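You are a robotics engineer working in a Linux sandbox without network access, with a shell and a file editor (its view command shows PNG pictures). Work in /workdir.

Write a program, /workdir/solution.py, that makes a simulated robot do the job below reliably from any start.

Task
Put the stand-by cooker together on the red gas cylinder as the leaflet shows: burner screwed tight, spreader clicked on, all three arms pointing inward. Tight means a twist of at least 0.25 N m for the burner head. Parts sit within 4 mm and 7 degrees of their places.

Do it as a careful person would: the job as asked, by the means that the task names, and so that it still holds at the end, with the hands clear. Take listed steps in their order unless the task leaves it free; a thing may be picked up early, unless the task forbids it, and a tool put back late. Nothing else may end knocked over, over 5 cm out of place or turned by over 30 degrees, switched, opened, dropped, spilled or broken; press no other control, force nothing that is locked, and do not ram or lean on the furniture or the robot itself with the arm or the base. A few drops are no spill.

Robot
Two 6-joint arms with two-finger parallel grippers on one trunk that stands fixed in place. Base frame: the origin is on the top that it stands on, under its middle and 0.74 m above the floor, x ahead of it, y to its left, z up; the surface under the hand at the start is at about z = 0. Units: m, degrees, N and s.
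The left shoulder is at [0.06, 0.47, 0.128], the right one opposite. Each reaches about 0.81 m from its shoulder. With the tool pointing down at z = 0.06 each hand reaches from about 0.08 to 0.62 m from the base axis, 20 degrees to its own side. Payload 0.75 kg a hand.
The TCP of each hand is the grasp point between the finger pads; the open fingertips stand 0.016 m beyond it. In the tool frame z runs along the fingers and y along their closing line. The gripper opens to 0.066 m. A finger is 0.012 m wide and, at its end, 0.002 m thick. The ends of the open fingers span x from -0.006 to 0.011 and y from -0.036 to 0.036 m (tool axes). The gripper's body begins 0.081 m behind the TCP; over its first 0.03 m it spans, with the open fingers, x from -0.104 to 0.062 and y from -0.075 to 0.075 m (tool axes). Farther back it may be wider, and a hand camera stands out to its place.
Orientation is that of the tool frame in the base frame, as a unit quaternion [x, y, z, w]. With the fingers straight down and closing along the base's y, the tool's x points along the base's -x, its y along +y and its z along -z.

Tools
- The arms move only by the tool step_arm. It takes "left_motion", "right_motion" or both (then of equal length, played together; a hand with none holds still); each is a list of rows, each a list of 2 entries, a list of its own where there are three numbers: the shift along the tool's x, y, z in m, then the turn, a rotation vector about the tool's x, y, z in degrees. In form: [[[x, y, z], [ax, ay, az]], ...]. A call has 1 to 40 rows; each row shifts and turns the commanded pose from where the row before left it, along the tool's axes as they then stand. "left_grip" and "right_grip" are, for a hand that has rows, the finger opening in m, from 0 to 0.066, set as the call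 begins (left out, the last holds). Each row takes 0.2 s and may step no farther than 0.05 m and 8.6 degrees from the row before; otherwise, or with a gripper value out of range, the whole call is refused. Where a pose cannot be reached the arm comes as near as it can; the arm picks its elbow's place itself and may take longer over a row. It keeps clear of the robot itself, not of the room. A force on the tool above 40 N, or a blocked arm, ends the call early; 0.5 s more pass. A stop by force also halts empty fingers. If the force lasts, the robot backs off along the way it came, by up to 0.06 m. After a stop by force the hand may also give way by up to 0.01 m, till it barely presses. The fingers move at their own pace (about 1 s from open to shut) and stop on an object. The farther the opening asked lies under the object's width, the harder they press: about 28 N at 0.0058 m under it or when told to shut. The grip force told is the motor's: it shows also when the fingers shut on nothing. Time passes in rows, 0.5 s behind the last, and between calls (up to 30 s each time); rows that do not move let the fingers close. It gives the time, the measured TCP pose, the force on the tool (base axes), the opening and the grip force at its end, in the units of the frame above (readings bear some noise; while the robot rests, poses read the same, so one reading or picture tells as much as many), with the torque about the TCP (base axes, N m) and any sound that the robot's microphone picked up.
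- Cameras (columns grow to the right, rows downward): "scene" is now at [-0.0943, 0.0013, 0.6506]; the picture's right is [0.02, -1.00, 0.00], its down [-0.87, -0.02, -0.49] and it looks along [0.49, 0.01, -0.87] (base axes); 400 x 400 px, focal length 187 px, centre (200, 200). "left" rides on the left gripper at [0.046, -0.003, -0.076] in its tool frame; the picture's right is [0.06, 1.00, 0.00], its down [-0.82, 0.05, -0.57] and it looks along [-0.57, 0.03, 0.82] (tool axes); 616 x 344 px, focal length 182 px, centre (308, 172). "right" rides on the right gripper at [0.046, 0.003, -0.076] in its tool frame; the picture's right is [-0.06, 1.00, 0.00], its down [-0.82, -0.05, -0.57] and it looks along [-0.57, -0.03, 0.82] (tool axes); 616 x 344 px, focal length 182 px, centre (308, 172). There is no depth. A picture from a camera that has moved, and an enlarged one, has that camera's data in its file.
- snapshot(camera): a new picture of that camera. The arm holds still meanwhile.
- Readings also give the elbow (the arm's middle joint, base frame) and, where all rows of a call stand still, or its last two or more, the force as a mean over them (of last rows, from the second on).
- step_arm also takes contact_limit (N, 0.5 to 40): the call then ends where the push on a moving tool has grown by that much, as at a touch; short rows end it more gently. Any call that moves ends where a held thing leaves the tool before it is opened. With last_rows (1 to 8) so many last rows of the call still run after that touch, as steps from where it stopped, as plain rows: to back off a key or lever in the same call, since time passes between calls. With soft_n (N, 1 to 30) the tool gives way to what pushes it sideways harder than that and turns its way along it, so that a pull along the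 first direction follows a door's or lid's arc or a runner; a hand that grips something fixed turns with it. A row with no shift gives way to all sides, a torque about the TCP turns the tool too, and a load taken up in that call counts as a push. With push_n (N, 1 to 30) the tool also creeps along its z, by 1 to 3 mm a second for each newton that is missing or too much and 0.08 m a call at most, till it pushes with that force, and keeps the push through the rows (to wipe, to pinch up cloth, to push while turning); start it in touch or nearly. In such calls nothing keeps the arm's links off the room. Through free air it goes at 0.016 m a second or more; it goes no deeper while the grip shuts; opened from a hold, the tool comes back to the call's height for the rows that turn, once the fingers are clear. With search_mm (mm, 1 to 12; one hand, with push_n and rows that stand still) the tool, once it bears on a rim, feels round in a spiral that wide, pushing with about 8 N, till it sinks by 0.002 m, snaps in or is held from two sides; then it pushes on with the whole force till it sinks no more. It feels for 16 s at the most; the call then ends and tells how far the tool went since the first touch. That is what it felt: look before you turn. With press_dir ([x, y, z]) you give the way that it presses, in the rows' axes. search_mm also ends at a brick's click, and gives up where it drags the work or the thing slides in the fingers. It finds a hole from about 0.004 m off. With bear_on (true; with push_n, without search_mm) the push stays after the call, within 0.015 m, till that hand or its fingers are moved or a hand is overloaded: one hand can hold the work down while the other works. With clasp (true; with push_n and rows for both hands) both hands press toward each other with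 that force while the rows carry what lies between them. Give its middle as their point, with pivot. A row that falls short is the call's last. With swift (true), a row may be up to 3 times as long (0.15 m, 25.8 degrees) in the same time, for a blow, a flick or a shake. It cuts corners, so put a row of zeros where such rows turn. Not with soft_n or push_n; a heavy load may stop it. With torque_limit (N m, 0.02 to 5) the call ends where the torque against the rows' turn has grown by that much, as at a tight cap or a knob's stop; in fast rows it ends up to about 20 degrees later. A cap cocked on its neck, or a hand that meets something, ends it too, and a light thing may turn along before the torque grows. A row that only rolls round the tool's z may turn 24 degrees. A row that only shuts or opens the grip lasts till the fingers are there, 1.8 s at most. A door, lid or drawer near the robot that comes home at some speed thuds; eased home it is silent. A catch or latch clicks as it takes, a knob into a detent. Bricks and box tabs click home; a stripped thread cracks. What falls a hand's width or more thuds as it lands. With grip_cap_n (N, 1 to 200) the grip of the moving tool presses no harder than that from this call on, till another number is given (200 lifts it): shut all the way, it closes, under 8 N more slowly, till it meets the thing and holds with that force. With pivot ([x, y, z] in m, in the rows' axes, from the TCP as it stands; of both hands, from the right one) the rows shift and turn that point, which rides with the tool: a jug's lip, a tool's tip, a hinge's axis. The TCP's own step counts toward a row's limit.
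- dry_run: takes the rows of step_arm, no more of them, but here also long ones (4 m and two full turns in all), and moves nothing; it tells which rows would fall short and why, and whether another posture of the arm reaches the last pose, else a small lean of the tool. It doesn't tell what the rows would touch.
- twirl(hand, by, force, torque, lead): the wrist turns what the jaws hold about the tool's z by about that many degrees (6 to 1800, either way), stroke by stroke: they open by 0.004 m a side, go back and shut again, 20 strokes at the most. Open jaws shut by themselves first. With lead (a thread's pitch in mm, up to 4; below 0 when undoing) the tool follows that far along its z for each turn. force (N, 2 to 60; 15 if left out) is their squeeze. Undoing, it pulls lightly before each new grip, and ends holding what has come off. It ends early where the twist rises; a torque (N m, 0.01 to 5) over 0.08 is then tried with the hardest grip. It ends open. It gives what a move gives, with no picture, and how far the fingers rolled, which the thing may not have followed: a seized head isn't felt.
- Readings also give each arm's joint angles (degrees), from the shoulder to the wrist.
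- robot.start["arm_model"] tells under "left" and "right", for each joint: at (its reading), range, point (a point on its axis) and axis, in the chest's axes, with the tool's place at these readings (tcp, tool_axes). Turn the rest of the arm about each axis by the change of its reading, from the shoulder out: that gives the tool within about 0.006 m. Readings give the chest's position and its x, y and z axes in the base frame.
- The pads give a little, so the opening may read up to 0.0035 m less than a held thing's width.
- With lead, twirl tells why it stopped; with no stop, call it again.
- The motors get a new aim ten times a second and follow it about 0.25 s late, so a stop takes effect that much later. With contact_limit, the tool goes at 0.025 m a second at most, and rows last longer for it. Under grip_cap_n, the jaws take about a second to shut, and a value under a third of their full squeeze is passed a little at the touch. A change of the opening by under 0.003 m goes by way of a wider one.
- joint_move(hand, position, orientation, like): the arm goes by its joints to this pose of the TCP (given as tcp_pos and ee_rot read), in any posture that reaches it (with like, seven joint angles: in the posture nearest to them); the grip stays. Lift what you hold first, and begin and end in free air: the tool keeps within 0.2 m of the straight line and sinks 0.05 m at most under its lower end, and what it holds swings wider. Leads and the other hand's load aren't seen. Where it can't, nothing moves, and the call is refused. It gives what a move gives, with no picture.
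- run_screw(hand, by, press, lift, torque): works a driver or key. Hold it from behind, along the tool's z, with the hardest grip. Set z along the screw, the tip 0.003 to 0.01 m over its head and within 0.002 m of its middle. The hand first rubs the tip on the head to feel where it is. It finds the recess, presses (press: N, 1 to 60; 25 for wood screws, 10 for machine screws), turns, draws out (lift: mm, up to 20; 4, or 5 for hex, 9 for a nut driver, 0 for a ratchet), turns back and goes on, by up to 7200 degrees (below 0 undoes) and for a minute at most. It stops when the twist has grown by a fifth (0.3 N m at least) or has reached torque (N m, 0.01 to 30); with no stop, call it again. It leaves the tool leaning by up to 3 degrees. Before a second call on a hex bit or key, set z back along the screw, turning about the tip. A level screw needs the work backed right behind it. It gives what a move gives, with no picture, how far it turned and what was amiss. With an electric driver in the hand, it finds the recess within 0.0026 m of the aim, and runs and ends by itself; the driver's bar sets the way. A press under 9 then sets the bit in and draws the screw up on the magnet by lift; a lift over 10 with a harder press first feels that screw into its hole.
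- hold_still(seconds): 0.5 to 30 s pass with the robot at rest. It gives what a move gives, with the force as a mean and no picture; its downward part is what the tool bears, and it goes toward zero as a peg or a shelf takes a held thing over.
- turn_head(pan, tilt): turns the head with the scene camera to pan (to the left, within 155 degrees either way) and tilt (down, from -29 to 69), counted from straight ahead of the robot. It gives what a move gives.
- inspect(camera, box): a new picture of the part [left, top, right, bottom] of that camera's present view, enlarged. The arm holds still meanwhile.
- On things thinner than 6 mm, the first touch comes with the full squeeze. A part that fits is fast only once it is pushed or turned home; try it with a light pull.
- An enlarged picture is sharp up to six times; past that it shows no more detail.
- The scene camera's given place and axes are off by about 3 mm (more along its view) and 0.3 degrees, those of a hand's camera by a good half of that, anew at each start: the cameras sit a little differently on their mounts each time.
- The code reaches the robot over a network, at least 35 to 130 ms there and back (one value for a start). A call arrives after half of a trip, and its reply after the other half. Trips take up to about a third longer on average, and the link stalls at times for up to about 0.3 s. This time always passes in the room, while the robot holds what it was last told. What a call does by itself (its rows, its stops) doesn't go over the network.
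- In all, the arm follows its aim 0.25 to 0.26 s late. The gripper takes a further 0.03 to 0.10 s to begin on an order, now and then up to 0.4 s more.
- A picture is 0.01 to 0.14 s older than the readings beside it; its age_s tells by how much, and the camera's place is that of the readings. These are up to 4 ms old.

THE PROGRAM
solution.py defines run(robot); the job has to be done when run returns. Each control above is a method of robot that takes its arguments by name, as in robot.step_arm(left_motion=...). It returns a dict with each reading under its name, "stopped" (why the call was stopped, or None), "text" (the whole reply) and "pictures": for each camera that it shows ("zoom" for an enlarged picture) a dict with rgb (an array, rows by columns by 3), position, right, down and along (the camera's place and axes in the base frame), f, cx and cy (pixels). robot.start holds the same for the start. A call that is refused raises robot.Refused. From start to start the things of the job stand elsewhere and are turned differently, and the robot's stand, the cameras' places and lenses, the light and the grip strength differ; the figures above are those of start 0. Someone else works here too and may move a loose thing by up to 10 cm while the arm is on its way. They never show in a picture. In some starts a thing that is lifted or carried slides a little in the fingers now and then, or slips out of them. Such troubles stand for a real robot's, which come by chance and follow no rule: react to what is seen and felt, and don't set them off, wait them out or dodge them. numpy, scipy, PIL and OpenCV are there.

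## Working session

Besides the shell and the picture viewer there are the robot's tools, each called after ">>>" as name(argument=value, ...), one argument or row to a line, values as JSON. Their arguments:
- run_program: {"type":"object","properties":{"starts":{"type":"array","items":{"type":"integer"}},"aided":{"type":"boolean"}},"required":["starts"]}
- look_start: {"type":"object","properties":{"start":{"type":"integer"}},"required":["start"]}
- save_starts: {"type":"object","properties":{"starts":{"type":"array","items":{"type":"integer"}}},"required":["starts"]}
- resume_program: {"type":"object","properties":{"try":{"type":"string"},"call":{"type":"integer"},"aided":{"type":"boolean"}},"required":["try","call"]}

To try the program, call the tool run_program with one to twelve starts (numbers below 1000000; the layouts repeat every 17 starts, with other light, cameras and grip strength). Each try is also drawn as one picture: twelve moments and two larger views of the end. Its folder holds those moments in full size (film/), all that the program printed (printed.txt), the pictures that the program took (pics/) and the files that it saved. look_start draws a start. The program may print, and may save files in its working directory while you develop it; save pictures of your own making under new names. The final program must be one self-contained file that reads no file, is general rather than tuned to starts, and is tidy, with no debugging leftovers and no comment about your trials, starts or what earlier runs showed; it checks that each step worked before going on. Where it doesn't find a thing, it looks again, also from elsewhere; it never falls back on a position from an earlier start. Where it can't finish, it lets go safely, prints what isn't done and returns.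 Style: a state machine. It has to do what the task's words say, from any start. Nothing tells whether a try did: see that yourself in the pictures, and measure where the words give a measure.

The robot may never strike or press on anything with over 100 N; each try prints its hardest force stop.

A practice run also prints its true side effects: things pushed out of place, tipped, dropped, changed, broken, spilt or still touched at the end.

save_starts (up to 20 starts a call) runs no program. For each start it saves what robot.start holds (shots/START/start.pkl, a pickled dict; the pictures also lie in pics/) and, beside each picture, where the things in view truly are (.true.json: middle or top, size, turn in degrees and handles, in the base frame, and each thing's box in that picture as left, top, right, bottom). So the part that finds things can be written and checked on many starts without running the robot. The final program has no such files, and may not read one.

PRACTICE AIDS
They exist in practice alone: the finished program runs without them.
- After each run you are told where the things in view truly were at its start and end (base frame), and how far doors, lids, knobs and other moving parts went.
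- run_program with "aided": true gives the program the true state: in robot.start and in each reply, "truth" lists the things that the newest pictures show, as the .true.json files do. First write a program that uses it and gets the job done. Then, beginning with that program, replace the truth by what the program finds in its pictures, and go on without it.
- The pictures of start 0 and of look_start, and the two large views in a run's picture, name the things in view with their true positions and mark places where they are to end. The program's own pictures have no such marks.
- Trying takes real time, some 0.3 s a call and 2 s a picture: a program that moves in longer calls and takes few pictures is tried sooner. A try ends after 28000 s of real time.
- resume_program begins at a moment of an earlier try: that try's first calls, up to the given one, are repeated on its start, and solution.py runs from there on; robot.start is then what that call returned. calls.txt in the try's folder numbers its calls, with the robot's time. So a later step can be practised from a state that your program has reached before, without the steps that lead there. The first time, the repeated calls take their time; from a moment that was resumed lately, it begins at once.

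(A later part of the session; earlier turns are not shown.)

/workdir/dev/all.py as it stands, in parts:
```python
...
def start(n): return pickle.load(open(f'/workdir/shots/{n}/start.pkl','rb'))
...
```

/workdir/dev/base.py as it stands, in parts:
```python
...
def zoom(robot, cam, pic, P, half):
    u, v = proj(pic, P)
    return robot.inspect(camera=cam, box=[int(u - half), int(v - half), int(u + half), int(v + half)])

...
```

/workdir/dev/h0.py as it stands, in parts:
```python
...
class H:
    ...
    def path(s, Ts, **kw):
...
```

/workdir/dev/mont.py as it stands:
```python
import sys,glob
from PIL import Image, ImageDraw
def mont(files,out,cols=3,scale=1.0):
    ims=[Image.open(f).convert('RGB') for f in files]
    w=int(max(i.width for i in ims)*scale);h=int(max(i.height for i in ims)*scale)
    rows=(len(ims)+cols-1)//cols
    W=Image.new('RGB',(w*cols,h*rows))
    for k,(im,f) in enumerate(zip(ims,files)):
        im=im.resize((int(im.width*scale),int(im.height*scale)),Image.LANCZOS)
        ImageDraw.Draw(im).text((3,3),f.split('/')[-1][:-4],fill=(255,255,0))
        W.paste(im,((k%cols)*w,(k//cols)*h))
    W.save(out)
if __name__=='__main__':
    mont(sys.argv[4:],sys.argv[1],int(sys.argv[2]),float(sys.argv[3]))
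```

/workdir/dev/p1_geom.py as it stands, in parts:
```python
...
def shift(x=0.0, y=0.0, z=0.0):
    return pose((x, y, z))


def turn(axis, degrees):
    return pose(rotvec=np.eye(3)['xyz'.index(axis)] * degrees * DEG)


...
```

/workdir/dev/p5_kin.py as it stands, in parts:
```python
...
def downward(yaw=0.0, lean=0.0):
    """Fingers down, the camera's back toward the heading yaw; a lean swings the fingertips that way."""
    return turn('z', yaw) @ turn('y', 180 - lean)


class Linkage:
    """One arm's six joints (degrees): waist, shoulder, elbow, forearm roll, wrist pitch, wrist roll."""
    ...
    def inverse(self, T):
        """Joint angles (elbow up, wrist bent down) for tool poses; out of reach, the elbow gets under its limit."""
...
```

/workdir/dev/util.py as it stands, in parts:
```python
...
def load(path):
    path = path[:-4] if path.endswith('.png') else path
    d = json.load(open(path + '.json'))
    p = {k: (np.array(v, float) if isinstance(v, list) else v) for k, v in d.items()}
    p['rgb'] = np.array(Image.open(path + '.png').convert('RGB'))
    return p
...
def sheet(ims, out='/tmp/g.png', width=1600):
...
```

```bash
cd /workdir; for d in runs/015*; do cat $d/log.txt; done
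```

```text
zero
  6.3 [-3.1 -0.9  3.3] [-0.1 -0.3 -0.2 -0.2  0.8] [-0.14  0.91  2.7   0.04  2.59] 356.1
  7.1 [-3.  -0.9  3.3] [-0.1 -0.3 -0.2 -0.2  0.8] [-0.47  1.02  2.55 -0.12  2.33] 356.1
  7.9 [-2.9 -0.9  3.3] [-0.1 -0.2 -0.3 -0.2  0.8] [-0.41  0.93  2.31 -0.08  2.1 ] 356.1
  8.7 [-2.8 -0.9  3.4] [-0.1 -0.2 -0.3 -0.2  0.8] [-0.09  0.86  2.29  0.03  2.13] 356.1
  9.4 [-2.8 -0.9  3.4] [-0.1 -0.2 -0.3 -0.2  0.8] [-0.01  0.73  2.09  0.05  1.98] 356.1
 10.3 [-2.7 -0.9  3.4] [-0.1 -0.2 -0.3 -0.2  0.8] [-0.17  0.03  1.34 -0.01  1.59] 356.1
 11.1 [-2.1 -0.9  3.4] [-0.1 -0.2 -0.3 -0.2  0.7] [0.42 0.18 0.84 0.18 0.9 ] 356.0
 11.8 [-2.1 -0.9  3.3] [-0.1 -0.2 -0.3 -0.2  0.7] [-0.42  0.13  1.01 -0.12  1.12] 354.2
 12.6 [-2.  -0.8  3.2] [-0.1 -0.2 -0.3 -0.2  0.7] [-0.12 -0.07  0.89 -0.02  1.12] 354.2
 13.4 [-2.  -0.9  3.2] [-0.1 -0.2 -0.3 -0.2  0.7] [-0.11  0.33  1.    0.    0.99] 354.2
hold
 24.0 [-1.7 -0.9  2.5] [ 0.  -0.1 -0.4 -0.2  0.7] [-0.13  0.05  0.69 -0.03  0.78] 352.2
 34.6 [-1.4 -0.4  2.2] [ 0.   0.  -0.4 -0.2  0.6] [0.02 0.33 0.58 0.01 0.47] 352.2
 45.1 [-1.3 -0.4  1.7] [ 0.   0.1 -0.4 -0.2  0.6] [ 0.05 -0.25  0.09  0.03  0.28] 354.9
0.3mm
 45.9 [-1.2 -0.3  2. ] [ 0.   0.1 -0.5 -0.2  0.7] [-0.17  1.13  1.63 -0.03  1.11] 354.9
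 46.7 [-1.1 -0.3  1.5] [ 0.   0.1 -0.3 -0.2  0.5] [-0.29  0.97  1.69 -0.09  1.28] 354.9
 47.6 [-1.  -0.6  3.4] [ 0.   0.1 -0.9 -0.2  0.9] [0.   1.4  2.86 0.05 2.37] 352.8
 48.3 [-0.9 -0.6  2.7] [ 0.   0.1 -0.7 -0.3  0.7] [-0.16 -0.44  0.05 -0.04  0.38] 352.8
 49.1 [-1.  -0.6  3.2] [ 0.   0.1 -0.9 -0.3  0.9] [ 0.52 -0.53 -0.03  0.21  0.35] 352.8
 49.9 [-0.9 -0.6  2.5] [ 0.   0.1 -0.7 -0.3  0.7] [-0.26 -0.07  0.17 -0.11  0.28] 352.8
 50.7 [-0.9 -0.5  3. ] [ 0.   0.1 -0.9 -0.3  0.9] [-0.33 -0.65 -0.28 -0.15  0.15] 352.8
 51.4 [-0.8 -0.5  2.3] [ 0.   0.1 -0.7 -0.3  0.7] [-0.11 -1.09 -0.69 -0.08 -0.03] 352.8
 52.2 [-0.9 -0.8  3.1] [ 0.   0.1 -0.9 -0.3  0.8] [ 0.2  -0.21 -0.06  0.1   0.13] 352.8
 53.0 [-0.8 -0.8  2.4] [ 0.   0.2 -0.6 -0.3  0.6] [ 0.24 -0.65 -0.5   0.11 -0.1 ] 352.8
 53.9 [-0.7 -0.4  1.3] [ 0.   0.2 -0.5 -0.3  0.6] [ 0.18 -1.2  -1.76  0.09 -1.18] 352.8
 54.6 [-0.6 -0.6  2.8] [ 0.   0.3 -1.  -0.3  0.8] [-0.18  1.37  2.97 -0.04  2.51] 352.8
 55.4 [-0.5 -0.7  3.3] [ 0.   0.3 -1.2 -0.3  1. ] [ 0.15 -0.25  0.46  0.08  0.79] 352.8
 56.2 [-0.3 -0.4  2.6] [ 0.   0.3 -1.  -0.3  0.8] [-0.18 -0.54  0.2  -0.07  0.6 ] 352.8
 57.0 [-0.3 -0.3  3.1] [ 0.   0.3 -1.2 -0.3  1. ] [-0.26 -0.69 -0.06 -0.09  0.47] 352.8
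 57.8 [ 0.  -0.5  1.7] [ 0.   0.3 -0.8 -0.3  0.6] [ 0.17 -1.37 -1.58  0.04 -0.87] 353.0
 58.5 [-0.4 -0.5 -1. ] [ 0.   0.3 -0.4 -0.3  0.5] [-0.05 -1.38 -2.02 -0.05 -1.36] 353.0
 59.3 [-0.3 -0.5 -1.7] [ 0.   0.3 -0.1 -0.3  0.3] [ 0.03 -0.93 -1.66 -0.01 -1.27] 353.0
 60.1 [-0.4 -0.5 -1.2] [ 0.   0.3 -0.3 -0.3  0.5] [ 0.37 -0.98 -1.68  0.15 -1.25] 353.4
 60.9 [-0.3 -0.4 -1.8] [ 0.   0.3 -0.1 -0.3  0.3] [-0.21 -0.87 -1.56 -0.09 -1.19] 353.4
 61.7 [-0.5 -0.4 -1.2] [ 0.   0.3 -0.3 -0.3  0.5] [-0.06 -1.14 -1.88 -0.07 -1.4 ] 353.4
 62.5 [-0.4 -0.3  0. ] [ 0.   0.3 -0.5 -0.3  0.5] [-0.3   1.39  2.4  -0.11  1.82] 353.4
 63.2 [-0.5 -0.3  1.1] [ 0.   0.3 -0.8 -0.3  0.8] [0.16 0.76 1.15 0.05 0.82] 353.4
 64.0 [-0.3 -0.4  0.5] [ 0.   0.3 -0.6 -0.3  0.6] [-0.01  0.6   1.15  0.03  0.93] 353.4
 64.8 [-0.  -0.8 -0. ] [ 0.   0.3 -0.6 -0.3  0.6] [ 0.27 -1.46 -1.81  0.07 -1.07] 354.5
 65.6 [ 0.1 -0.8 -0.7] [ 0.   0.3 -0.3 -0.3  0.4] [-0.12  1.33  2.45 -0.05  1.89] 352.4
 66.3 [ 0.1 -0.7  0.3] [ 0.   0.3 -0.6 -0.3  0.6] [-0.13  1.14  2.41 -0.03  2.  ] 348.4
 67.1 [ 0.4 -0.1  0.2] [ 0.   0.3 -0.5 -0.3  0.4] [-0.19  0.15  0.34 -0.08  0.29] 348.4
 67.9 [ 0.4 -0.1  0.8] [ 0.   0.3 -0.7 -0.3  0.6] [-0.16 -0.16  0.19 -0.03  0.29] 348.4
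 68.7 [-0.2 -0.4 -2.9] [ 0.1  0.3 -0.  -0.3  0.3] [-0.14 -1.73 -2.48 -0.03 -1.66] 348.4
zero
 69.4 [-0.3 -0.4 -3. ] [ 0.1  0.3  0.1 -0.3  0.3] [ 0.21 -1.25 -2.14  0.07 -1.59] 348.4
 70.2 [-0.3 -0.4 -3. ] [ 0.1  0.3  0.1 -0.3  0.2] [-0.33 -1.21 -2.21 -0.15 -1.7 ] 348.4
 71.0 [-0.4 -0.3 -3. ] [ 0.1  0.3  0.1 -0.3  0.2] [-0.22 -0.7  -1.78 -0.06 -1.51] 353.5
 71.8 [-0.4 -0.3 -3. ] [ 0.1  0.3  0.1 -0.3  0.2] [-0.18 -1.04 -1.89 -0.08 -1.44] 353.5
 72.5 [-0.4 -0.3 -3.1] [ 0.1  0.3  0.1 -0.3  0.2] [ 0.55 -1.22 -1.97  0.19 -1.42] 353.5
down
 73.3 [-0.4 -0.3 -2.7] [ 0.1  0.3  0.1 -0.3  0.3] [0.05 0.53 0.33 0.07 0.05] 353.5
 74.1 [-0.1 -0.3 -1.1] [ 0.1  0.4 -0.5 -0.3  0.6] [-0.46  1.01  2.15 -0.17  1.82] 353.5
 74.9 [ 0.4 -0.1 -2. ] [ 0.1  0.6 -0.5 -0.3  0.5] [-0.22 -1.43 -2.14 -0.11 -1.48] 353.5
 75.7 [ 0.6 -0.2 -3. ] [ 0.1  0.7 -0.5 -0.3  0.4] [ 0.32 -0.97 -2.12  0.09 -1.72] 353.5
 76.4 [ 1.1  0.1 -3.3] [ 0.1  0.8 -0.6 -0.3  0.5] [ 0.29 -0.68 -1.25  0.08 -0.91] 353.5
 77.2 [ 1.2  0.  -4.9] [ 0.1  0.9 -0.5 -0.3  0.4] [-0.4  -0.97 -2.34 -0.16 -1.94] 353.5
 78.0 [ 1.2 -0.1 -4.6] [ 0.1  1.  -0.7 -0.3  0.6] [ 0.09 -1.39 -2.78  0.03 -2.17] 353.5
 78.8 [ 1.6  0.1 -4.8] [ 0.1  1.  -0.9 -0.3  0.6] [ 0.04 -0.81 -2.34 -0.01 -2.03] 353.5
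 79.5 [ 1.6 -0.1 -5.2] [ 0.1  1.1 -0.9 -0.3  0.6] [ 0.14 -0.77 -2.61  0.01 -2.35] 353.5
 80.3 [ 1.7 -0.1 -6.4] [ 0.1  1.2 -0.8 -0.3  0.7] [-0.32 -1.1  -3.   -0.13 -2.55] 353.5
 81.1 [ 2.1 -0.1 -5.3] [ 0.1  1.3 -1.1 -0.3  0.7] [-0.06 -1.26 -2.72 -0.05 -2.16] 353.5
 81.8 [ 2.1 -0.  -6.9] [ 0.1  1.4 -1.  -0.3  0.7] [ 0.07 -1.01 -3.01  0.02 -2.6 ] 353.5
 82.6 [ 1.9 -0.  -7.2] [ 0.1  1.4 -1.  -0.3  0.8] [ 0.15 -1.16 -3.27 -0.01 -2.8 ] 353.5
 83.4 [ 1.9 -0.  -9. ] [ 0.1  1.4 -0.8 -0.3  0.7] [-0.34 -1.09 -3.53 -0.16 -3.09] 353.5
 84.2 [ 1.9 -0.  -7.9] [ 0.1  1.5 -1.1 -0.3  1. ] [ 0.4  -0.72 -2.52  0.14 -2.23] 354.1
 85.0 [ 2.3 -0.  -7.3] [ 0.1  1.6 -1.4 -0.3  0.9] [-0.05 -0.57 -2.77 -0.06 -2.58] 355.2
 85.7 [ 2.9 -0.2 -7.2] [ 0.1  1.7 -1.5 -0.3  1. ] [ 0.45 -0.99 -2.94  0.15 -2.49] 355.2
 86.5 [ 2.5 -0.  -9.7] [ 0.1  1.7 -1.  -0.3  0.7] [ 0.37 -0.79 -3.25  0.11 -2.93] 352.2
 87.5 [ 2.6  0.  -8.5] [ 0.1  1.6 -1.2 -0.3  0.9] [-0.2  -0.55 -2.48 -0.09 -2.24] 352.2
 88.3 [ 2.8 -0.  -7.3] [ 0.1  1.7 -1.6 -0.3  1.1] [-0.36 -1.65 -3.22 -0.2  -2.38] 352.2
zero
 89.0 [ 3.  -0.  -7.5] [ 0.1  1.7 -1.5 -0.3  0.9] [ 0.07 -1.17 -3.31 -0.02 -2.75] 352.2
 89.8 [ 2.9  0.  -7.8] [ 0.1  1.6 -1.4 -0.3  0.9] [-0.05 -1.12 -2.95 -0.08 -2.39] 352.2
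 90.6 [ 2.7  0.1 -7.7] [ 0.1  1.6 -1.4 -0.3  0.9] [ 0.24 -0.79 -2.83  0.05 -2.49] 352.2
 91.4 [ 2.7  0.1 -7.6] [ 0.1  1.6 -1.4 -0.3  0.9] [-0.22 -0.73 -2.63 -0.1  -2.31] 354.9
 92.2 [ 2.7  0.1 -7.5] [ 0.1  1.6 -1.4 -0.3  0.9] [-0.14 -1.07 -3.   -0.06 -2.51] 354.9
up
 93.0 [ 2.6  0.1 -6.4] [ 0.1  1.7 -1.7 -0.3  1.2] [ 0.31 -0.81 -2.36  0.11 -1.97] 354.9
 93.7 [ 2.5  0.1 -7.8] [ 0.1  1.5 -1.2 -0.3  0.8] [ 0.   -0.35 -2.14 -0.04 -2.09] 354.9
 94.5 [ 2.1  0.1 -8.6] [ 0.1  1.4 -0.9 -0.3  0.7] [0.2  1.49 1.07 0.12 0.13] 358.9
 95.3 [ 2.1  0.1 -9.3] [ 0.1  1.4 -0.6 -0.3  0.5] [-0.18  1.5   0.99 -0.05  0.05] 358.9
 96.0 [ 1.7  0.1 -8.7] [ 0.1  1.3 -0.5 -0.3  0.5] [-0.19  1.56  1.23 -0.08  0.3 ] 358.9
 96.8 [ 1.5 -0.1 -6.2] [ 0.1  1.2 -0.9 -0.3  0.7] [0.04 1.55 1.47 0.03 0.54] 358.9
 97.6 [ 1.5  0.  -5.7] [ 0.1  1.1 -0.7 -0.3  0.7] [ 0.02  1.7   1.72 -0.    0.74] 358.9
 98.4 [ 1.4  0.  -4.2] [ 0.1  1.  -0.9 -0.3  0.7] [0.18 1.21 1.72 0.09 1.05] 358.9
 99.2 [ 1.2 -0.1 -2.2] [ 0.1  1.  -1.1 -0.3  0.8] [0.02 1.59 2.43 0.03 1.61] 358.9
 99.9 [ 1.1 -0.2 -3. ] [ 0.1  0.9 -0.8 -0.3  0.6] [0.04 1.28 1.64 0.03 0.91] 358.9
100.7 [ 0.8 -0.1 -2.8] [ 0.1  0.8 -0.7 -0.3  0.5] [0.36 1.54 2.42 0.15 1.64] 358.9
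101.5 [ 1.1  0.1 -3.1] [ 0.1  0.7 -0.5 -0.3  0.4] [-0.1   1.19  2.   -0.02  1.36] 358.9
102.3 [ 0.5  0.  -3.3] [ 0.1  0.6 -0.3 -0.3  0.3] [-0.31  1.36  2.02 -0.11  1.29] 358.9
103.2 [ 0.1 -0.2 -2.6] [ 0.1  0.5 -0.3 -0.3  0.4] [-0.22  1.49  2.17 -0.07  1.4 ] 358.9
103.9 [ 0.1 -0.2 -3.5] [ 0.1  0.4  0.  -0.3  0.2] [0.39 1.24 2.02 0.2  1.39] 358.9
104.7 [-0.1 -0.2  0.2] [ 0.1  0.3 -0.5 -0.3  0.5] [-0.09  1.81  2.95 -0.02  2.11] 358.9
105.5 [-0.6 -0.3  1.7] [ 0.1  0.2 -0.5 -0.3  0.6] [0.   1.35 2.6  0.02 1.99] 358.9
106.3 [-0.5 -0.1  2.2] [ 0.1  0.1 -0.5 -0.3  0.5] [-0.18  1.14  2.84 -0.05  2.41] 358.9
107.1 [-0.3 -0.   2.9] [ 0.1  0.3 -0.9 -0.3  0.8] [0.18 1.4  3.04 0.09 2.53] 352.8
107.8 [-0.4  0.   2.9] [ 0.1  0.3 -1.  -0.3  0.8] [0.12 0.99 2.57 0.07 2.24] 353.0
zero
108.6 [-0.3 -0.   3.2] [ 0.1  0.3 -1.2 -0.3  0.9] [-0.07  1.37  3.   -0.    2.51] 353.0
109.4 [-0.3 -0.   3.2] [ 0.1  0.3 -1.2 -0.3  0.9] [0.1  1.45 2.8  0.04 2.26] 353.0
110.2 [-0.3 -0.   3.2] [ 0.1  0.3 -1.2 -0.3  0.9] [-0.16  1.51  2.66 -0.03  2.04] 353.0
111.0 [-0.2 -0.1  3.2] [ 0.1  0.4 -1.2 -0.3  0.9] [-0.27  1.3   2.53 -0.08  2.04] 353.0
111.7 [-0.2 -0.1  3.2] [ 0.1  0.4 -1.2 -0.3  0.9] [0.09 1.3  2.42 0.04 1.91] 353.0
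```

```bash
cd /workdir; ls runs/012_start15/pics/*zoom.png | head -8; ls runs/004_start*/pics | head -40; python3 - <<'EOF'
import sys; sys.path.insert(0,'dev')
from util import *
fs=sorted(glob.glob('runs/012_start15/pics/*zoom.png'))
ims=[np.clip((np.array(Image.open(f))/255.)**0.55*255,0,255).astype(np.uint8) for f in (fs[0],fs[1],fs[2],fs[4],fs[5],fs[6])]
sheet(ims,'/tmp/g.png',1900)
EOF
```

```text
runs/012_start15/pics/026_zoom.png
runs/012_start15/pics/029_zoom.png
runs/012_start15/pics/035_zoom.png
runs/012_start15/pics/039_zoom.png
runs/012_start15/pics/042_zoom.png
runs/012_start15/pics/049_zoom.png
runs/012_start15/pics/056_zoom.png
runs/012_start15/pics/069_zoom.png
runs/004_start1/pics:
000_left.json
000_left.png
000_right.json
000_right.png
000_scene.json
000_scene.png
005_scene.json
005_scene.png
006_zoom.json
006_zoom.png
007_zoom.json
007_zoom.png
008_zoom.json
008_zoom.png
009_zoom.json
009_zoom.png
010_zoom.json
010_zoom.png

runs/004_start12/pics:
000_left.json
000_left.png
000_right.json
000_right.png
000_scene.json
000_scene.png
005_scene.json
005_scene.png
006_zoom.json
006_zoom.png
007_zoom.json
007_zoom.png
008_zoom.json
008_zoom.png
009_zoom.json
009_zoom.png
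010_zoom.json
010_zoom.png
```

View /tmp/g.png

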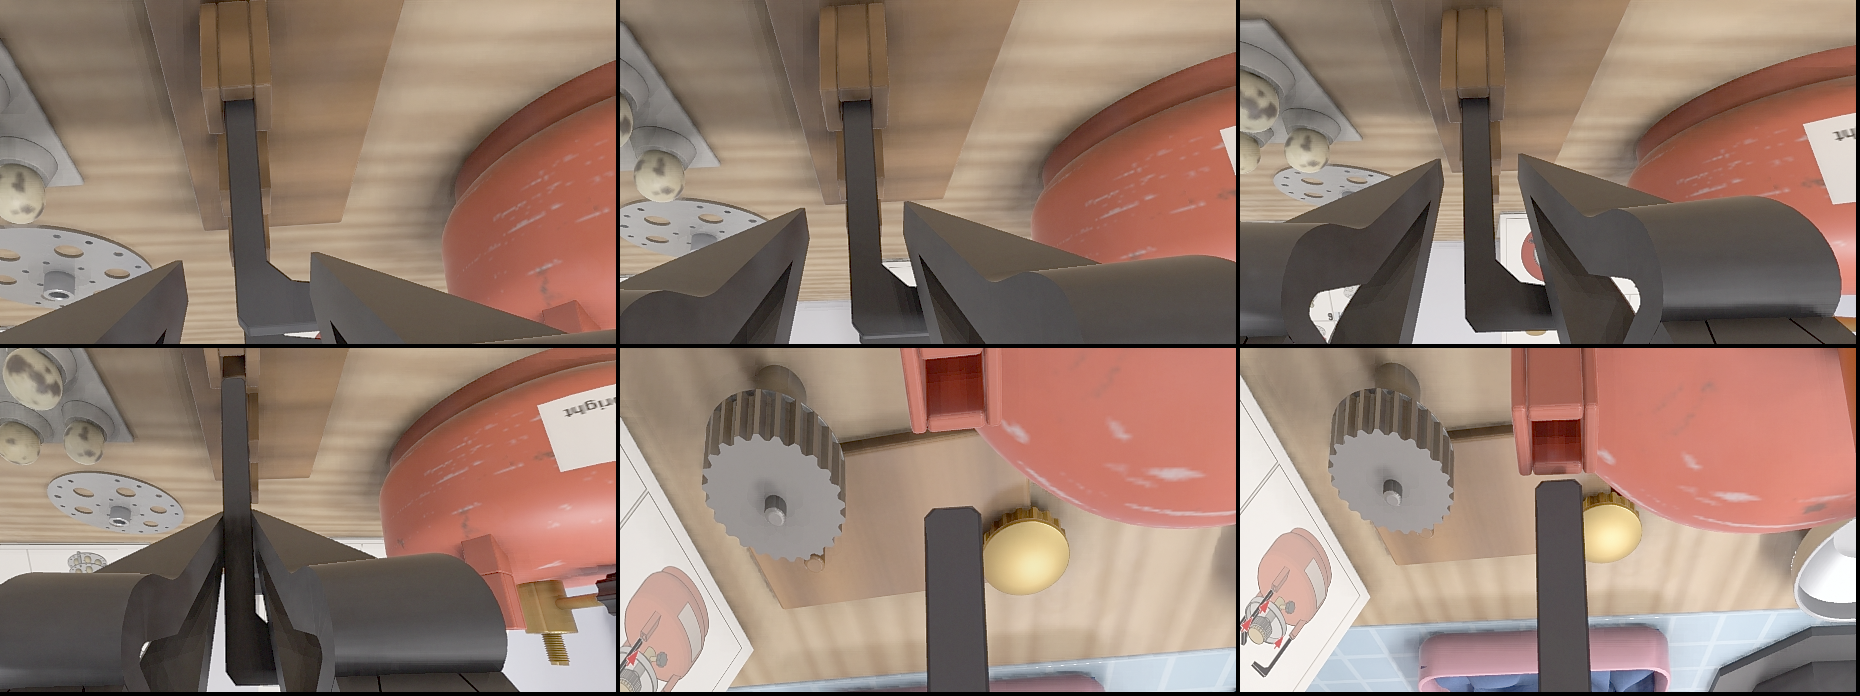

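```bash
cd /workdir; tail -n +136 runs/012_start15/log.txt | grep -v "fit " | cut -c1-130 | grep -v "^\[" | awk '/step/{print substr($0,1,52); next}{print}'; python3 dev/mont.py /tmp/m.png 4 0.5 runs/012_start15/v046* runs/012_start15/v052* runs/012_start15/v058* runs/012_start15/v064* runs/012_start15/v070* runs/012_start15/v054* runs/012_start15/v060* runs/012_start15/v072*
```

```text
t=266.9 p=[ 175.44 -141.38  130.16] F=[0.3, 1.6, -4.5] M=[0.16, 0.03, -0.04] w=0.0071 g=31.1  []
=== offset (0, 0)
   step [ -0.29  -1.32 -13.15] [3.5, 14.8, 5.4] want
   step [-0.07 -1.6  -8.26] [0.5, 2.6, -3.5] want [ 
   step [-0.49  0.81 -1.1 ] [2.4, 8.8, 1.1] want [-0
   step [-0.95 -0.64  1.76] [1.6, 7.6, 1.4] want [-0
settle 1.5611065244392448 [ 0.34 -0.07  1.48 -0.04 -0.06 -0.  ]
   step [-0.8  -1.08 -1.88] [2.6, 8.7, 0.0] want [-0
   step [-0.8  -1.08  0.01] [0.8, 4.6, -1.2] want [-
   step [-0.18  0.74  1.57] [2.9, 10.8, 2.5] want [-
touch [ 0.29  0.88 -1.58  0.73  0.61 -0.28]
search t=310.6 p=[177.53   0.27 196.31] F=[-0.5, 4.6, 15.4] M=[-0.28, 0.07, -0.03] w=0.0071 g=30.6  ['the right tool went since th
end [ -3.49   2.73 -28.6    2.17  -2.92   1.48]
=== offset (2, 0)
   step [-1.3  -1.73 -6.05] [0.2, 0.3, 1.9] want [ 0
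   step [ 1.28 -1.11 -3.97] [-0.9, -2.8, -1.4] want 
   step [ 0.26  1.02 -2.08] [1.6, 5.4, 1.3] want [ 0
   step [ 0.05  0.97 -3.4 ] [2.4, 10.5, 8.2] want [-
settle 1.4594387667777238 [ 1.27 -0.17  1.75 -0.09  0.26  0.19]
   step [0.66 0.54 0.76] [1.3, 5.6, 1.0] want [ 0.01
   step [0.41 0.51 1.91] [2.1, 12.2, 6.1] want [ 0.0
   step [0.3  0.64 3.38] [-2.0, -7.8, 11.0] want [ 0
touch [ 1.18  0.71 -0.65  1.18  1.19 -1.45]
search t=353.0 p=[178.83  -0.07 222.7 ] F=[0.6, 12.0, 12.2] M=[0.03, 0.0, -0.06] w=0.0071 g=30.8  ['the right tool went since the 
end [ 0.07 -0.95 -0.48  0.47 -1.02 -0.62]
=== offset (0, -2)
   step [  0.67  -1.02 -11.29] [-1.9, -5.8, -2.6] wa
   step [ 0.1   0.44 -9.65] [2.4, 11.2, 4.3] want [ 
   step [-0.22  0.49 -6.69] [2.8, 8.8, 3.4] want [-0
   step [-0.15  0.8  -3.82] [0.9, 11.1, 6.7] want [-
settle 1.5577180520308556 [ 1.14 -1.51  2.06  0.08 -0.27 -0.03]
   step [-0.16 -0.42 -1.08] [1.4, 7.2, 1.9] want [-0
   step [ 0.21 -0.06  0.49] [1.9, 10.6, 1.1] want [ 
   step [0.44 0.03 1.76] [2.8, 10.8, 5.4] want [ 0.0
touch [-0.05 -2.5  -1.38 -0.14  0.99  0.18]
search t=388.9 p=[176.56   1.14 191.61] F=[-0.9, -5.2, -2.4] M=[0.25, 0.02, 0.01] w=0.0071 g=31.0 stopped in row 10 (right hand): 
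end [ -2.31   3.08 -29.66   0.82  -1.12   0.49]
=== offset (-2, 2)
   step [  0.42  -0.42 -15.66] [3.2, 11.7, 3.0] want
   step [  0.54  -0.27 -13.21] [2.5, 12.9, 2.5] want
   step [ 0.34  0.02 -4.66] [2.5, 11.1, 0.9] want [ 
   step [ 0.58  0.71 -2.63] [2.6, 12.1, 2.7] want [ 
settle 4.682119696928131 [-0.9   2.59 -1.51 -0.12  0.35 -0.6 ]
   step [ 0.06  0.42 -0.04] [1.6, 12.1, 3.7] want [-
   step [ 0.46 -1.64 -2.25] [3.1, 12.6, 1.8] want [-
   step [ 0.56 -1.89 -1.74] [0.3, -0.7, 1.0] want [ 
touch [-2.05  0.97 -3.96  0.61  0.65  0.29]
   step [-1.1  -0.01  0.44] [2.0, 3.2, 2.0] want [ 0
   step [-0.45 -0.29 -0.82] [1.6, 10.0, 3.0] want [-
   step [-0.45 -0.19  0.  ] [1.4, 10.6, 2.7] want [-
   step [-0.55 -0.4  -0.38] [1.8, 10.9, 2.7] want [-
   step [-0.62  0.06 -0.77] [1.9, 7.9, 1.6] want [-0
   step [-0.88 -0.24 -0.25] [0.7, 5.1, 1.8] want [-0
   step [-1.2   0.31  0.96] [0.4, 3.0, 3.8] want [-0
end [ -3.23   3.26 -28.17   1.12  -1.43   0.43]
=== offset (0, 0)
   step [ 0.05 -1.91 -4.99] [-1.6, -1.7, -0.9] want 
   step [-0.47 -0.35 -4.91] [1.8, 5.4, 1.8] want [-0
   step [-1.54  0.5  -6.57] [1.0, 5.3, 1.2] want [ 0
   step [ 0.46  0.39 -4.29] [2.2, 8.3, 2.7] want [-0
settle 1.5554820443056012 [-0.21 -1.48  3.43 -0.06  0.19 -0.08]
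   step [-1.5   0.78  0.11] [3.2, 11.3, 2.9] want [ 
   step [-1.47  0.42 -1.23] [2.4, 11.9, 2.7] want [-
   step [-1.4   0.47  0.99] [1.0, 9.7, 5.0] want [-0
touch [ 0.33  1.12 -2.15 -0.9   1.09  0.45]
   step [-0.86  0.24  3.41] [1.1, 8.4, 5.3] want [-0
   step [-1.28 -0.75  2.75] [-0.5, 4.5, 3.2] want [ 
   step [-0.98 -0.48 -7.27] [-3.1, -11.4, -1.6] want
   step [-1.08 -0.44 -6.53] [0.9, 8.9, 2.9] want [ 0
   step [-1.09 -0.44 -2.45] [0.3, 7.5, 0.4] want [-0
   step [-1.11 -0.27 -0.7 ] [0.6, 8.3, 1.7] want [-0
   step [-0.82 -0.02 -0.13] [-0.5, 2.0, 2.5] want [-
end [ -3.17   2.63 -28.59   1.73  -1.82   0.76]
   step [ 3.33 -0.28 -2.15] [-2.4, -10.7, -5.4] want
   step [ 1.92  2.01 -1.12] [3.5, 12.8, 3.5] want [ 
   step [ 1.48 -0.17 -2.36] [2.8, 13.3, 2.5] want [ 
   step [ 0.15 -1.1   0.5 ] [0.0, 1.7, -3.6] want [ 
search t=490.7 p=[185.23   3.   218.29] F=[0.4, 10.9, 13.0] M=[0.08, 0.05, -0.03] w=0.0071 g=31.0  ['the right tool went since the
```

View /tmp/m.png

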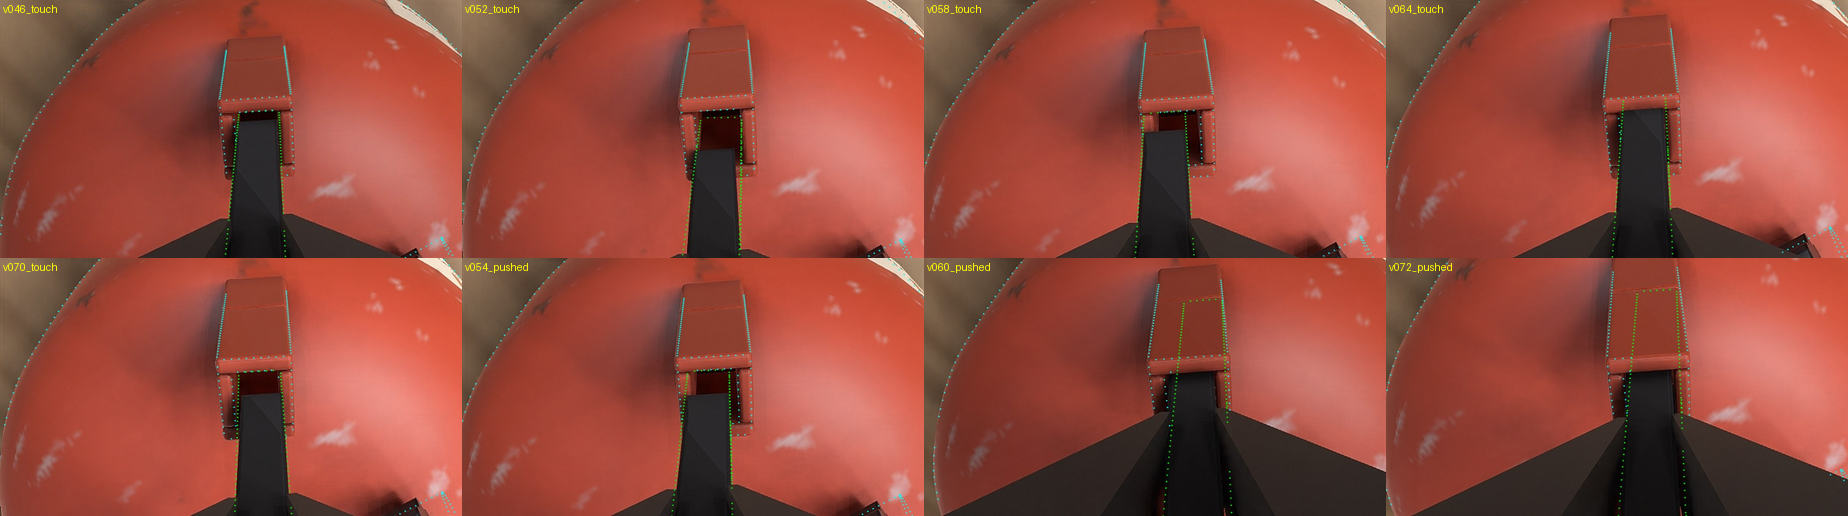

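```bash
cd /workdir; python3 - <<'EOF'
import json,glob,numpy as np
for n in range(17):
    T={}
    for f in glob.glob(f'shots/{n}/pics/*.true.json'):
        for t in json.load(open(f))['things']:
            T.setdefault(t['name'],{})[tuple(np.round(t['centre'][:2],2))]=t
    g=lambda k:[(*t['centre'][:2],t['yaw'],t['tilt'],t['foot_top_z'][0]) for t in T.get(k,{}).values()]
    f=lambda k,m=2:' '.join('(%s)'%','.join('%g'%v for v in x[:m]) for x in g(k))
    print(n,'cyl',f('small gas cylinder',3),'sh',f('wind shield'),'hd',f('burner head',5),'sp',f('flame spreader',5),'brd',f('burner board',3),'hold',f('arm holder',3),'leaf',f('stand-by cooker leaflet',3),'tray',[ (k,t['centre'][:2],t['size']) for k in T for t in T[k].values() if 'tray' in k and abs(t['centre'][1])<0.6][:1])
EOF
python3 dev/mont.py /tmp/m.png 4 1 runs/004_start2/pics/00[5-9]*.png runs/004_start3/pics/00[5-9]*.png runs/004_start1/pics/005*.png runs/004_start12/pics/005*.png
```

```text
0 cyl (0.315,0.045,-86) sh (0.12,0.14) hd (0.489,0.112,-152,0,0) sp (0.387,0.247,72,0,0.008) brd (0.427,0.225,-84) hold (0.268,-0.155,-86) leaf  tray []
1 cyl (0.351,0.148,178) sh (0.106,0.267) hd (0.1,0.154,76,0,0) sp (0.334,0.359,-150,13,-0.002) brd (0.371,0.301,-91) hold (0.2,-0.074,-124) leaf (0.601,0.213,-93) tray []
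2 cyl (0.306,0.08,-99) sh (0.072,0.161) hd (0.456,0.311,-7,78,-0.016) sp (0.248,0.279,154,0,0) brd (0.397,0.249,-90) hold (0.35,-0.132,-105) leaf (0.609,0.096,-91) tray []
3 cyl (0.327,0.007,-90) sh (0.226,0.198) hd (0.49,0.219,-25,78,-0.018) sp (0.388,0.166,-98,0,0.008) brd (0.427,0.161,-98) hold (0.278,-0.164,-101) leaf (0.655,0,-90) tray []
4 cyl (0.224,-0.033,-82) sh (0.142,0.211) hd (0.412,-0.105,8,0,0) sp (0.357,0.192,-94,0,0.008) brd (0.396,0.172,-75) hold (0.374,-0.216,-106) leaf  tray []
5 cyl (0.304,0.06,-89) sh (0.108,0.168) hd (0.485,0.215,89,0,0.008) sp (0.456,0.318,-88,0,0) brd (0.452,0.246,-92) hold (0.362,-0.092,-90) leaf  tray []
6 cyl (0.292,-0.039,-86) sh (0.154,0.159) hd (0.444,-0.009,33,0,0) sp (0.361,0.142,-13,0,0.008) brd (0.369,0.157,-91) hold (0.362,-0.212,-93) leaf (0.609,-0.02,-90) tray []
7 cyl (0.266,0.075,-81) sh (0.229,0.256) hd (0.437,0.112,77,0,0) sp (0.343,0.281,171,0,0.008) brd (0.403,0.288,-95) hold (0.284,-0.11,-74) leaf (0.602,0.03,-92) tray []
8 cyl (0.299,-0.016,-81) sh (0.199,0.175) hd (0.48,0.029,50,0,0) sp (0.435,0.16,-23,0,0.008) brd (0.441,0.155,-87) hold (0.342,-0.205,-106) leaf  tray []
9 cyl (0.304,0.026,-98) sh (0.185,0.26) hd (0.542,0.218,-15,0,0) sp (0.355,0.2,137,0,0.008) brd (0.404,0.226,-97) hold (0.397,-0.179,-99) leaf  tray []
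10 cyl (0.315,0.174,-98) sh (0.223,0.402) hd (0.475,0.12,-13,0,0) sp (0.473,0.206,104,0,0) brd (0.43,0.352,-90) hold (0.342,-0.02,-81) leaf (0.649,0.203,-88) tray []
11 cyl (0.299,0.106,-89) sh (0.187,0.292) hd (0.451,-0.05,121,0,0) sp (0.448,0.128,-14,0,0) brd (0.43,0.252,-90) hold (0.31,-0.124,-92) leaf  tray []
12 cyl (0.248,0.035,-103) sh (0.141,0.235) hd (0.413,-0.122,138,0,0) sp (0.381,0.254,96,17,-0.002) brd (0.348,0.21,-98) hold (0.262,-0.149,-80) leaf (0.586,0.062,-90) tray []
13 cyl (0.342,0.11,-90) sh (0.127,0.121) hd (0.482,0.224,-95,0,0) sp (0.346,0.309,13,0,0.008) brd (0.408,0.323,-109) hold (0.357,-0.087,-83) leaf  tray []
14 cyl (0.313,0.033,-78) sh (0.092,0.25) hd (0.147,0.062,-46,0,0) sp (0.364,0.256,102,0,0.008) brd (0.381,0.219,-82) hold (0.31,-0.177,-94) leaf (0.593,-0.029,-89) tray []
15 cyl (0.227,0.068,-91) sh (0.102,0.261) hd (0.375,0.171,52,0,0) sp (0.277,0.246,105,0,0.008) brd (0.344,0.231,-87) hold (0.177,-0.122,-89) leaf (0.537,0.095,-90) tray []
16 cyl (0.271,0.018,-90) sh (0.148,0.206) hd (0.478,-0.029,42,0,0) sp (0.423,0.207,-121,0,0.008) brd (0.436,0.191,-103) hold (0.342,-0.191,-98) leaf  tray []
```

View /tmp/m.png

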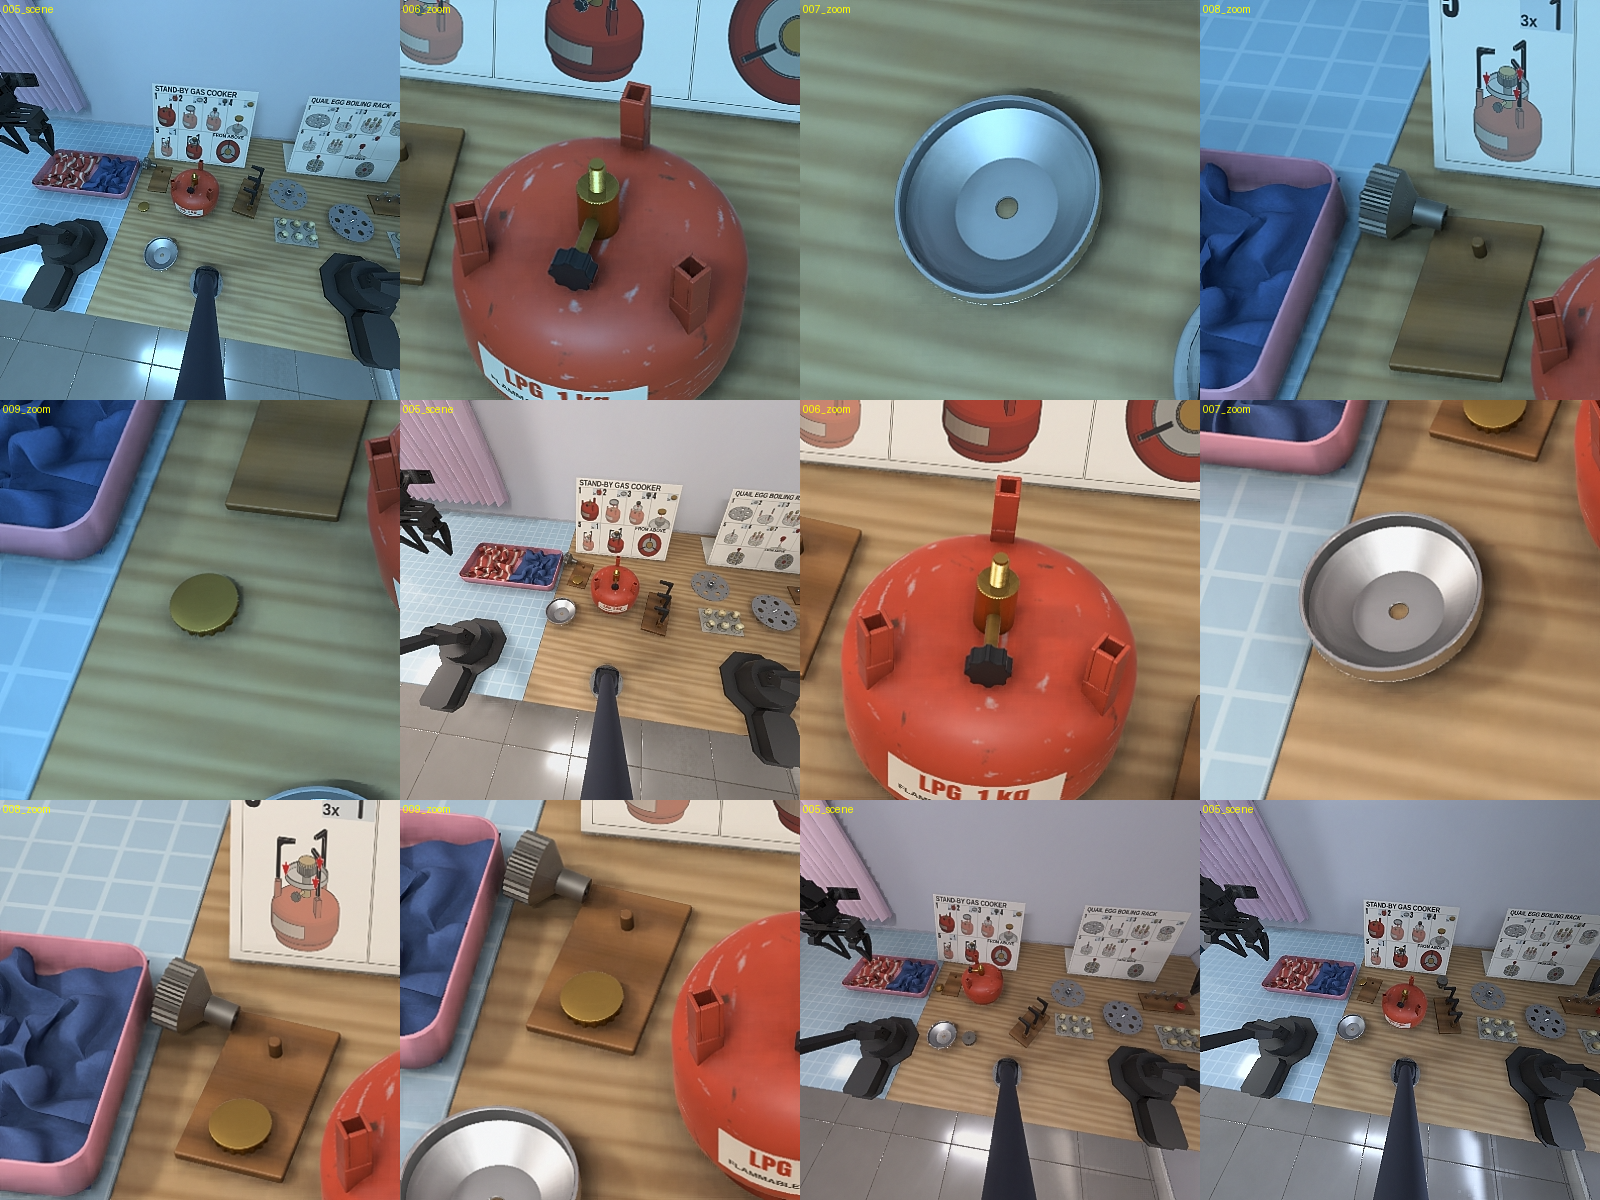

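```bash
cd /workdir; cat > dev/t_reach.py <<'EOF'
from all import *
def truth(n):
    T={}
    for f in _g.glob(f'/workdir/shots/{n}/pics/*.true.json'):
        for t in json.load(open(f))['things']:
            T.setdefault(t['name'],{})[tuple(np.round(t['centre'][:2],2))]=t
    return {k:list(v.values()) for k,v in T.items()}
import glob as _g
def ok(q): return (q[...,2]>25)&(q[...,4]<123)&(q[...,4]>15)&(abs(q[...,5])<171)&(abs(q[...,3])<110)
if __name__=='__main__':
  for n in range(17):
    s=start(n); T=truth(n); K={h:Linkage(s['arm_model'][h],s['chest position']) for h in('left','right')}
    c=T['small gas cylinder'][0]; C=shift(*c['centre'][:2])@turn('z',c['yaw']+90)
    ho=T['arm holder'][0]; H=shift(*ho['centre'][:2],0.015)@turn('z',ho['yaw']+180)@shift(-0.014)
    out=[]
    for k in range(3):
        S=C@turn('z',120*k)@shift(0.075,0,0.16)@turn('z',180); o=[]
        for h in K:
            for name,yaw,leans in(('F',0,range(0,46,5)),('B',180,range(10,61,5)),('E',-90,range(35,61,5)),('W',90,range(35,61,5))):
                best=None
                for l in leans:
                    G=shift(z=0.068)@downward(yaw,l)
                    q=K[h].inverse(S@G); qp=K[h].inverse(np.array([H@shift(0,d)@G for d in(-.055,0,.055)]))
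                    if ok(q) and (best is None or best[1]<55 and q[2]>best[1]): best=(l,q[2],ok(qp).sum())
                if best and (h=='right' or name=='F'): o.append(f'{h[0]}{name}{best[0]}:{best[1]:.0f}{"*"*best[2]}')
        out.append(' '.join(o).ljust(52))
    print(f'{n:2d}','|'.join(out))
EOF
cd dev; python3 t_reach.py
```

```text
 0 rB60:52*** rE50:61***                               |lF0:74 rB60:51*** rW45:55***                        |rF10:60*** rE60:54*** rW60:53***                    
 1 lF0:48** rF45:62** rE60:32***                       |lF0:62**                                            |lF0:89** rW60:53***                                 
 2 lF0:33 rE45:59***                                   |lF0:83 rB60:49 rW60:32***                           |lF0:48 rF20:62*** rW45:55***                        
 3 rB50:55*** rE40:61***                               |lF0:61 rB50:56*** rW40:59***                        |rF0:57*** rE35:59*** rW35:60***                     
 4 rF0:38*** rB15:56*** rE35:81***                     |lF0:62 rF0:36*** rB15:55*** rW35:80***              |rF0:82*** rE35:84*** rW35:85***                     
 5 lF0:29 rB60:43 rE45:56***                           |lF0:79 rB60:50 rW55:57*                             |lF0:28 rF10:56*** rE60:40*** rW60:56*               
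 6 rB25:56*** rE35:72***                               |lF5:58 rB25:56*** rW35:76***                        |rF0:76*** rE35:80*** rW35:77***                     
 7 lF0:55 rB60:47** rE50:58***                         |lF0:87 rB60:48** rW50:57**                          |lF0:44 rF10:57*** rE60:49*** rW60:50*               
 8 rB35:58*** rE35:61***                               |lF0:58 rB40:58*** rW35:72***                        |rF0:69*** rE35:76*** rW35:66***                     
 9 rB60:53 rE35:62***                                  |lF0:71 rB50:59** rW50:55**                          |rF5:60*** rB10:35*** rE35:44*** rW35:67***          
10 lF0:65** rE60:38***                                 |lF0:98**                                            |lF0:77** rF40:55***                                 
11 lF0:53 rE60:60***                                   |lF0:90 rW60:38**                                    |lF0:55 rF20:56*** rW60:38**                         
12 rB60:50*** rE35:74***                               |lF0:80 rB40:57*** rW60:55**                         |lF0:37 rF0:57*** rB10:43*** rE35:35*** rW35:78***   
13 lF0:38 rE60:47***                                   |lF0:84 rW60:26                                      |lF0:48 rF25:55***                                   
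14 rB55:58*** rE55:60***                               |lF0:71 rB60:50*** rW35:55***                        |rF5:57*** rE35:61*** rW60:44***                     
15 lF0:57 rB60:45 rE35:60***                           |lF0:90 rB50:56** rW60:58***                         |lF0:51 rF5:56*** rE35:33*** rW35:65***              
16 rB50:58*** rE35:65***                               |lF0:73 rB40:55*** rW40:59***                        |rF0:62*** rE35:59*** rW35:70***                     
```

```bash
cd /workdir; python3 dev/mont.py /tmp/m.png 3 1 $(ls runs/008_start0/pics/*zoom.png) $(ls runs/008_start0/pics/*right.png | tail -1) $(ls runs/003_start0/pics/*zoom.png | head -6); ls runs/008_start0/pics runs/003_start0/pics | grep png
```

```text
000_left.png
000_right.png
000_scene.png
005_scene.png
006_zoom.png
007_zoom.png
008_zoom.png
009_zoom.png
010_zoom.png
011_zoom.png
012_zoom.png
013_zoom.png
014_zoom.png
015_zoom.png
016_zoom.png
000_left.png
000_right.png
000_scene.png
080_right.png
081_zoom.png
082_left.png
086_right.png
087_zoom.png
088_left.png
```

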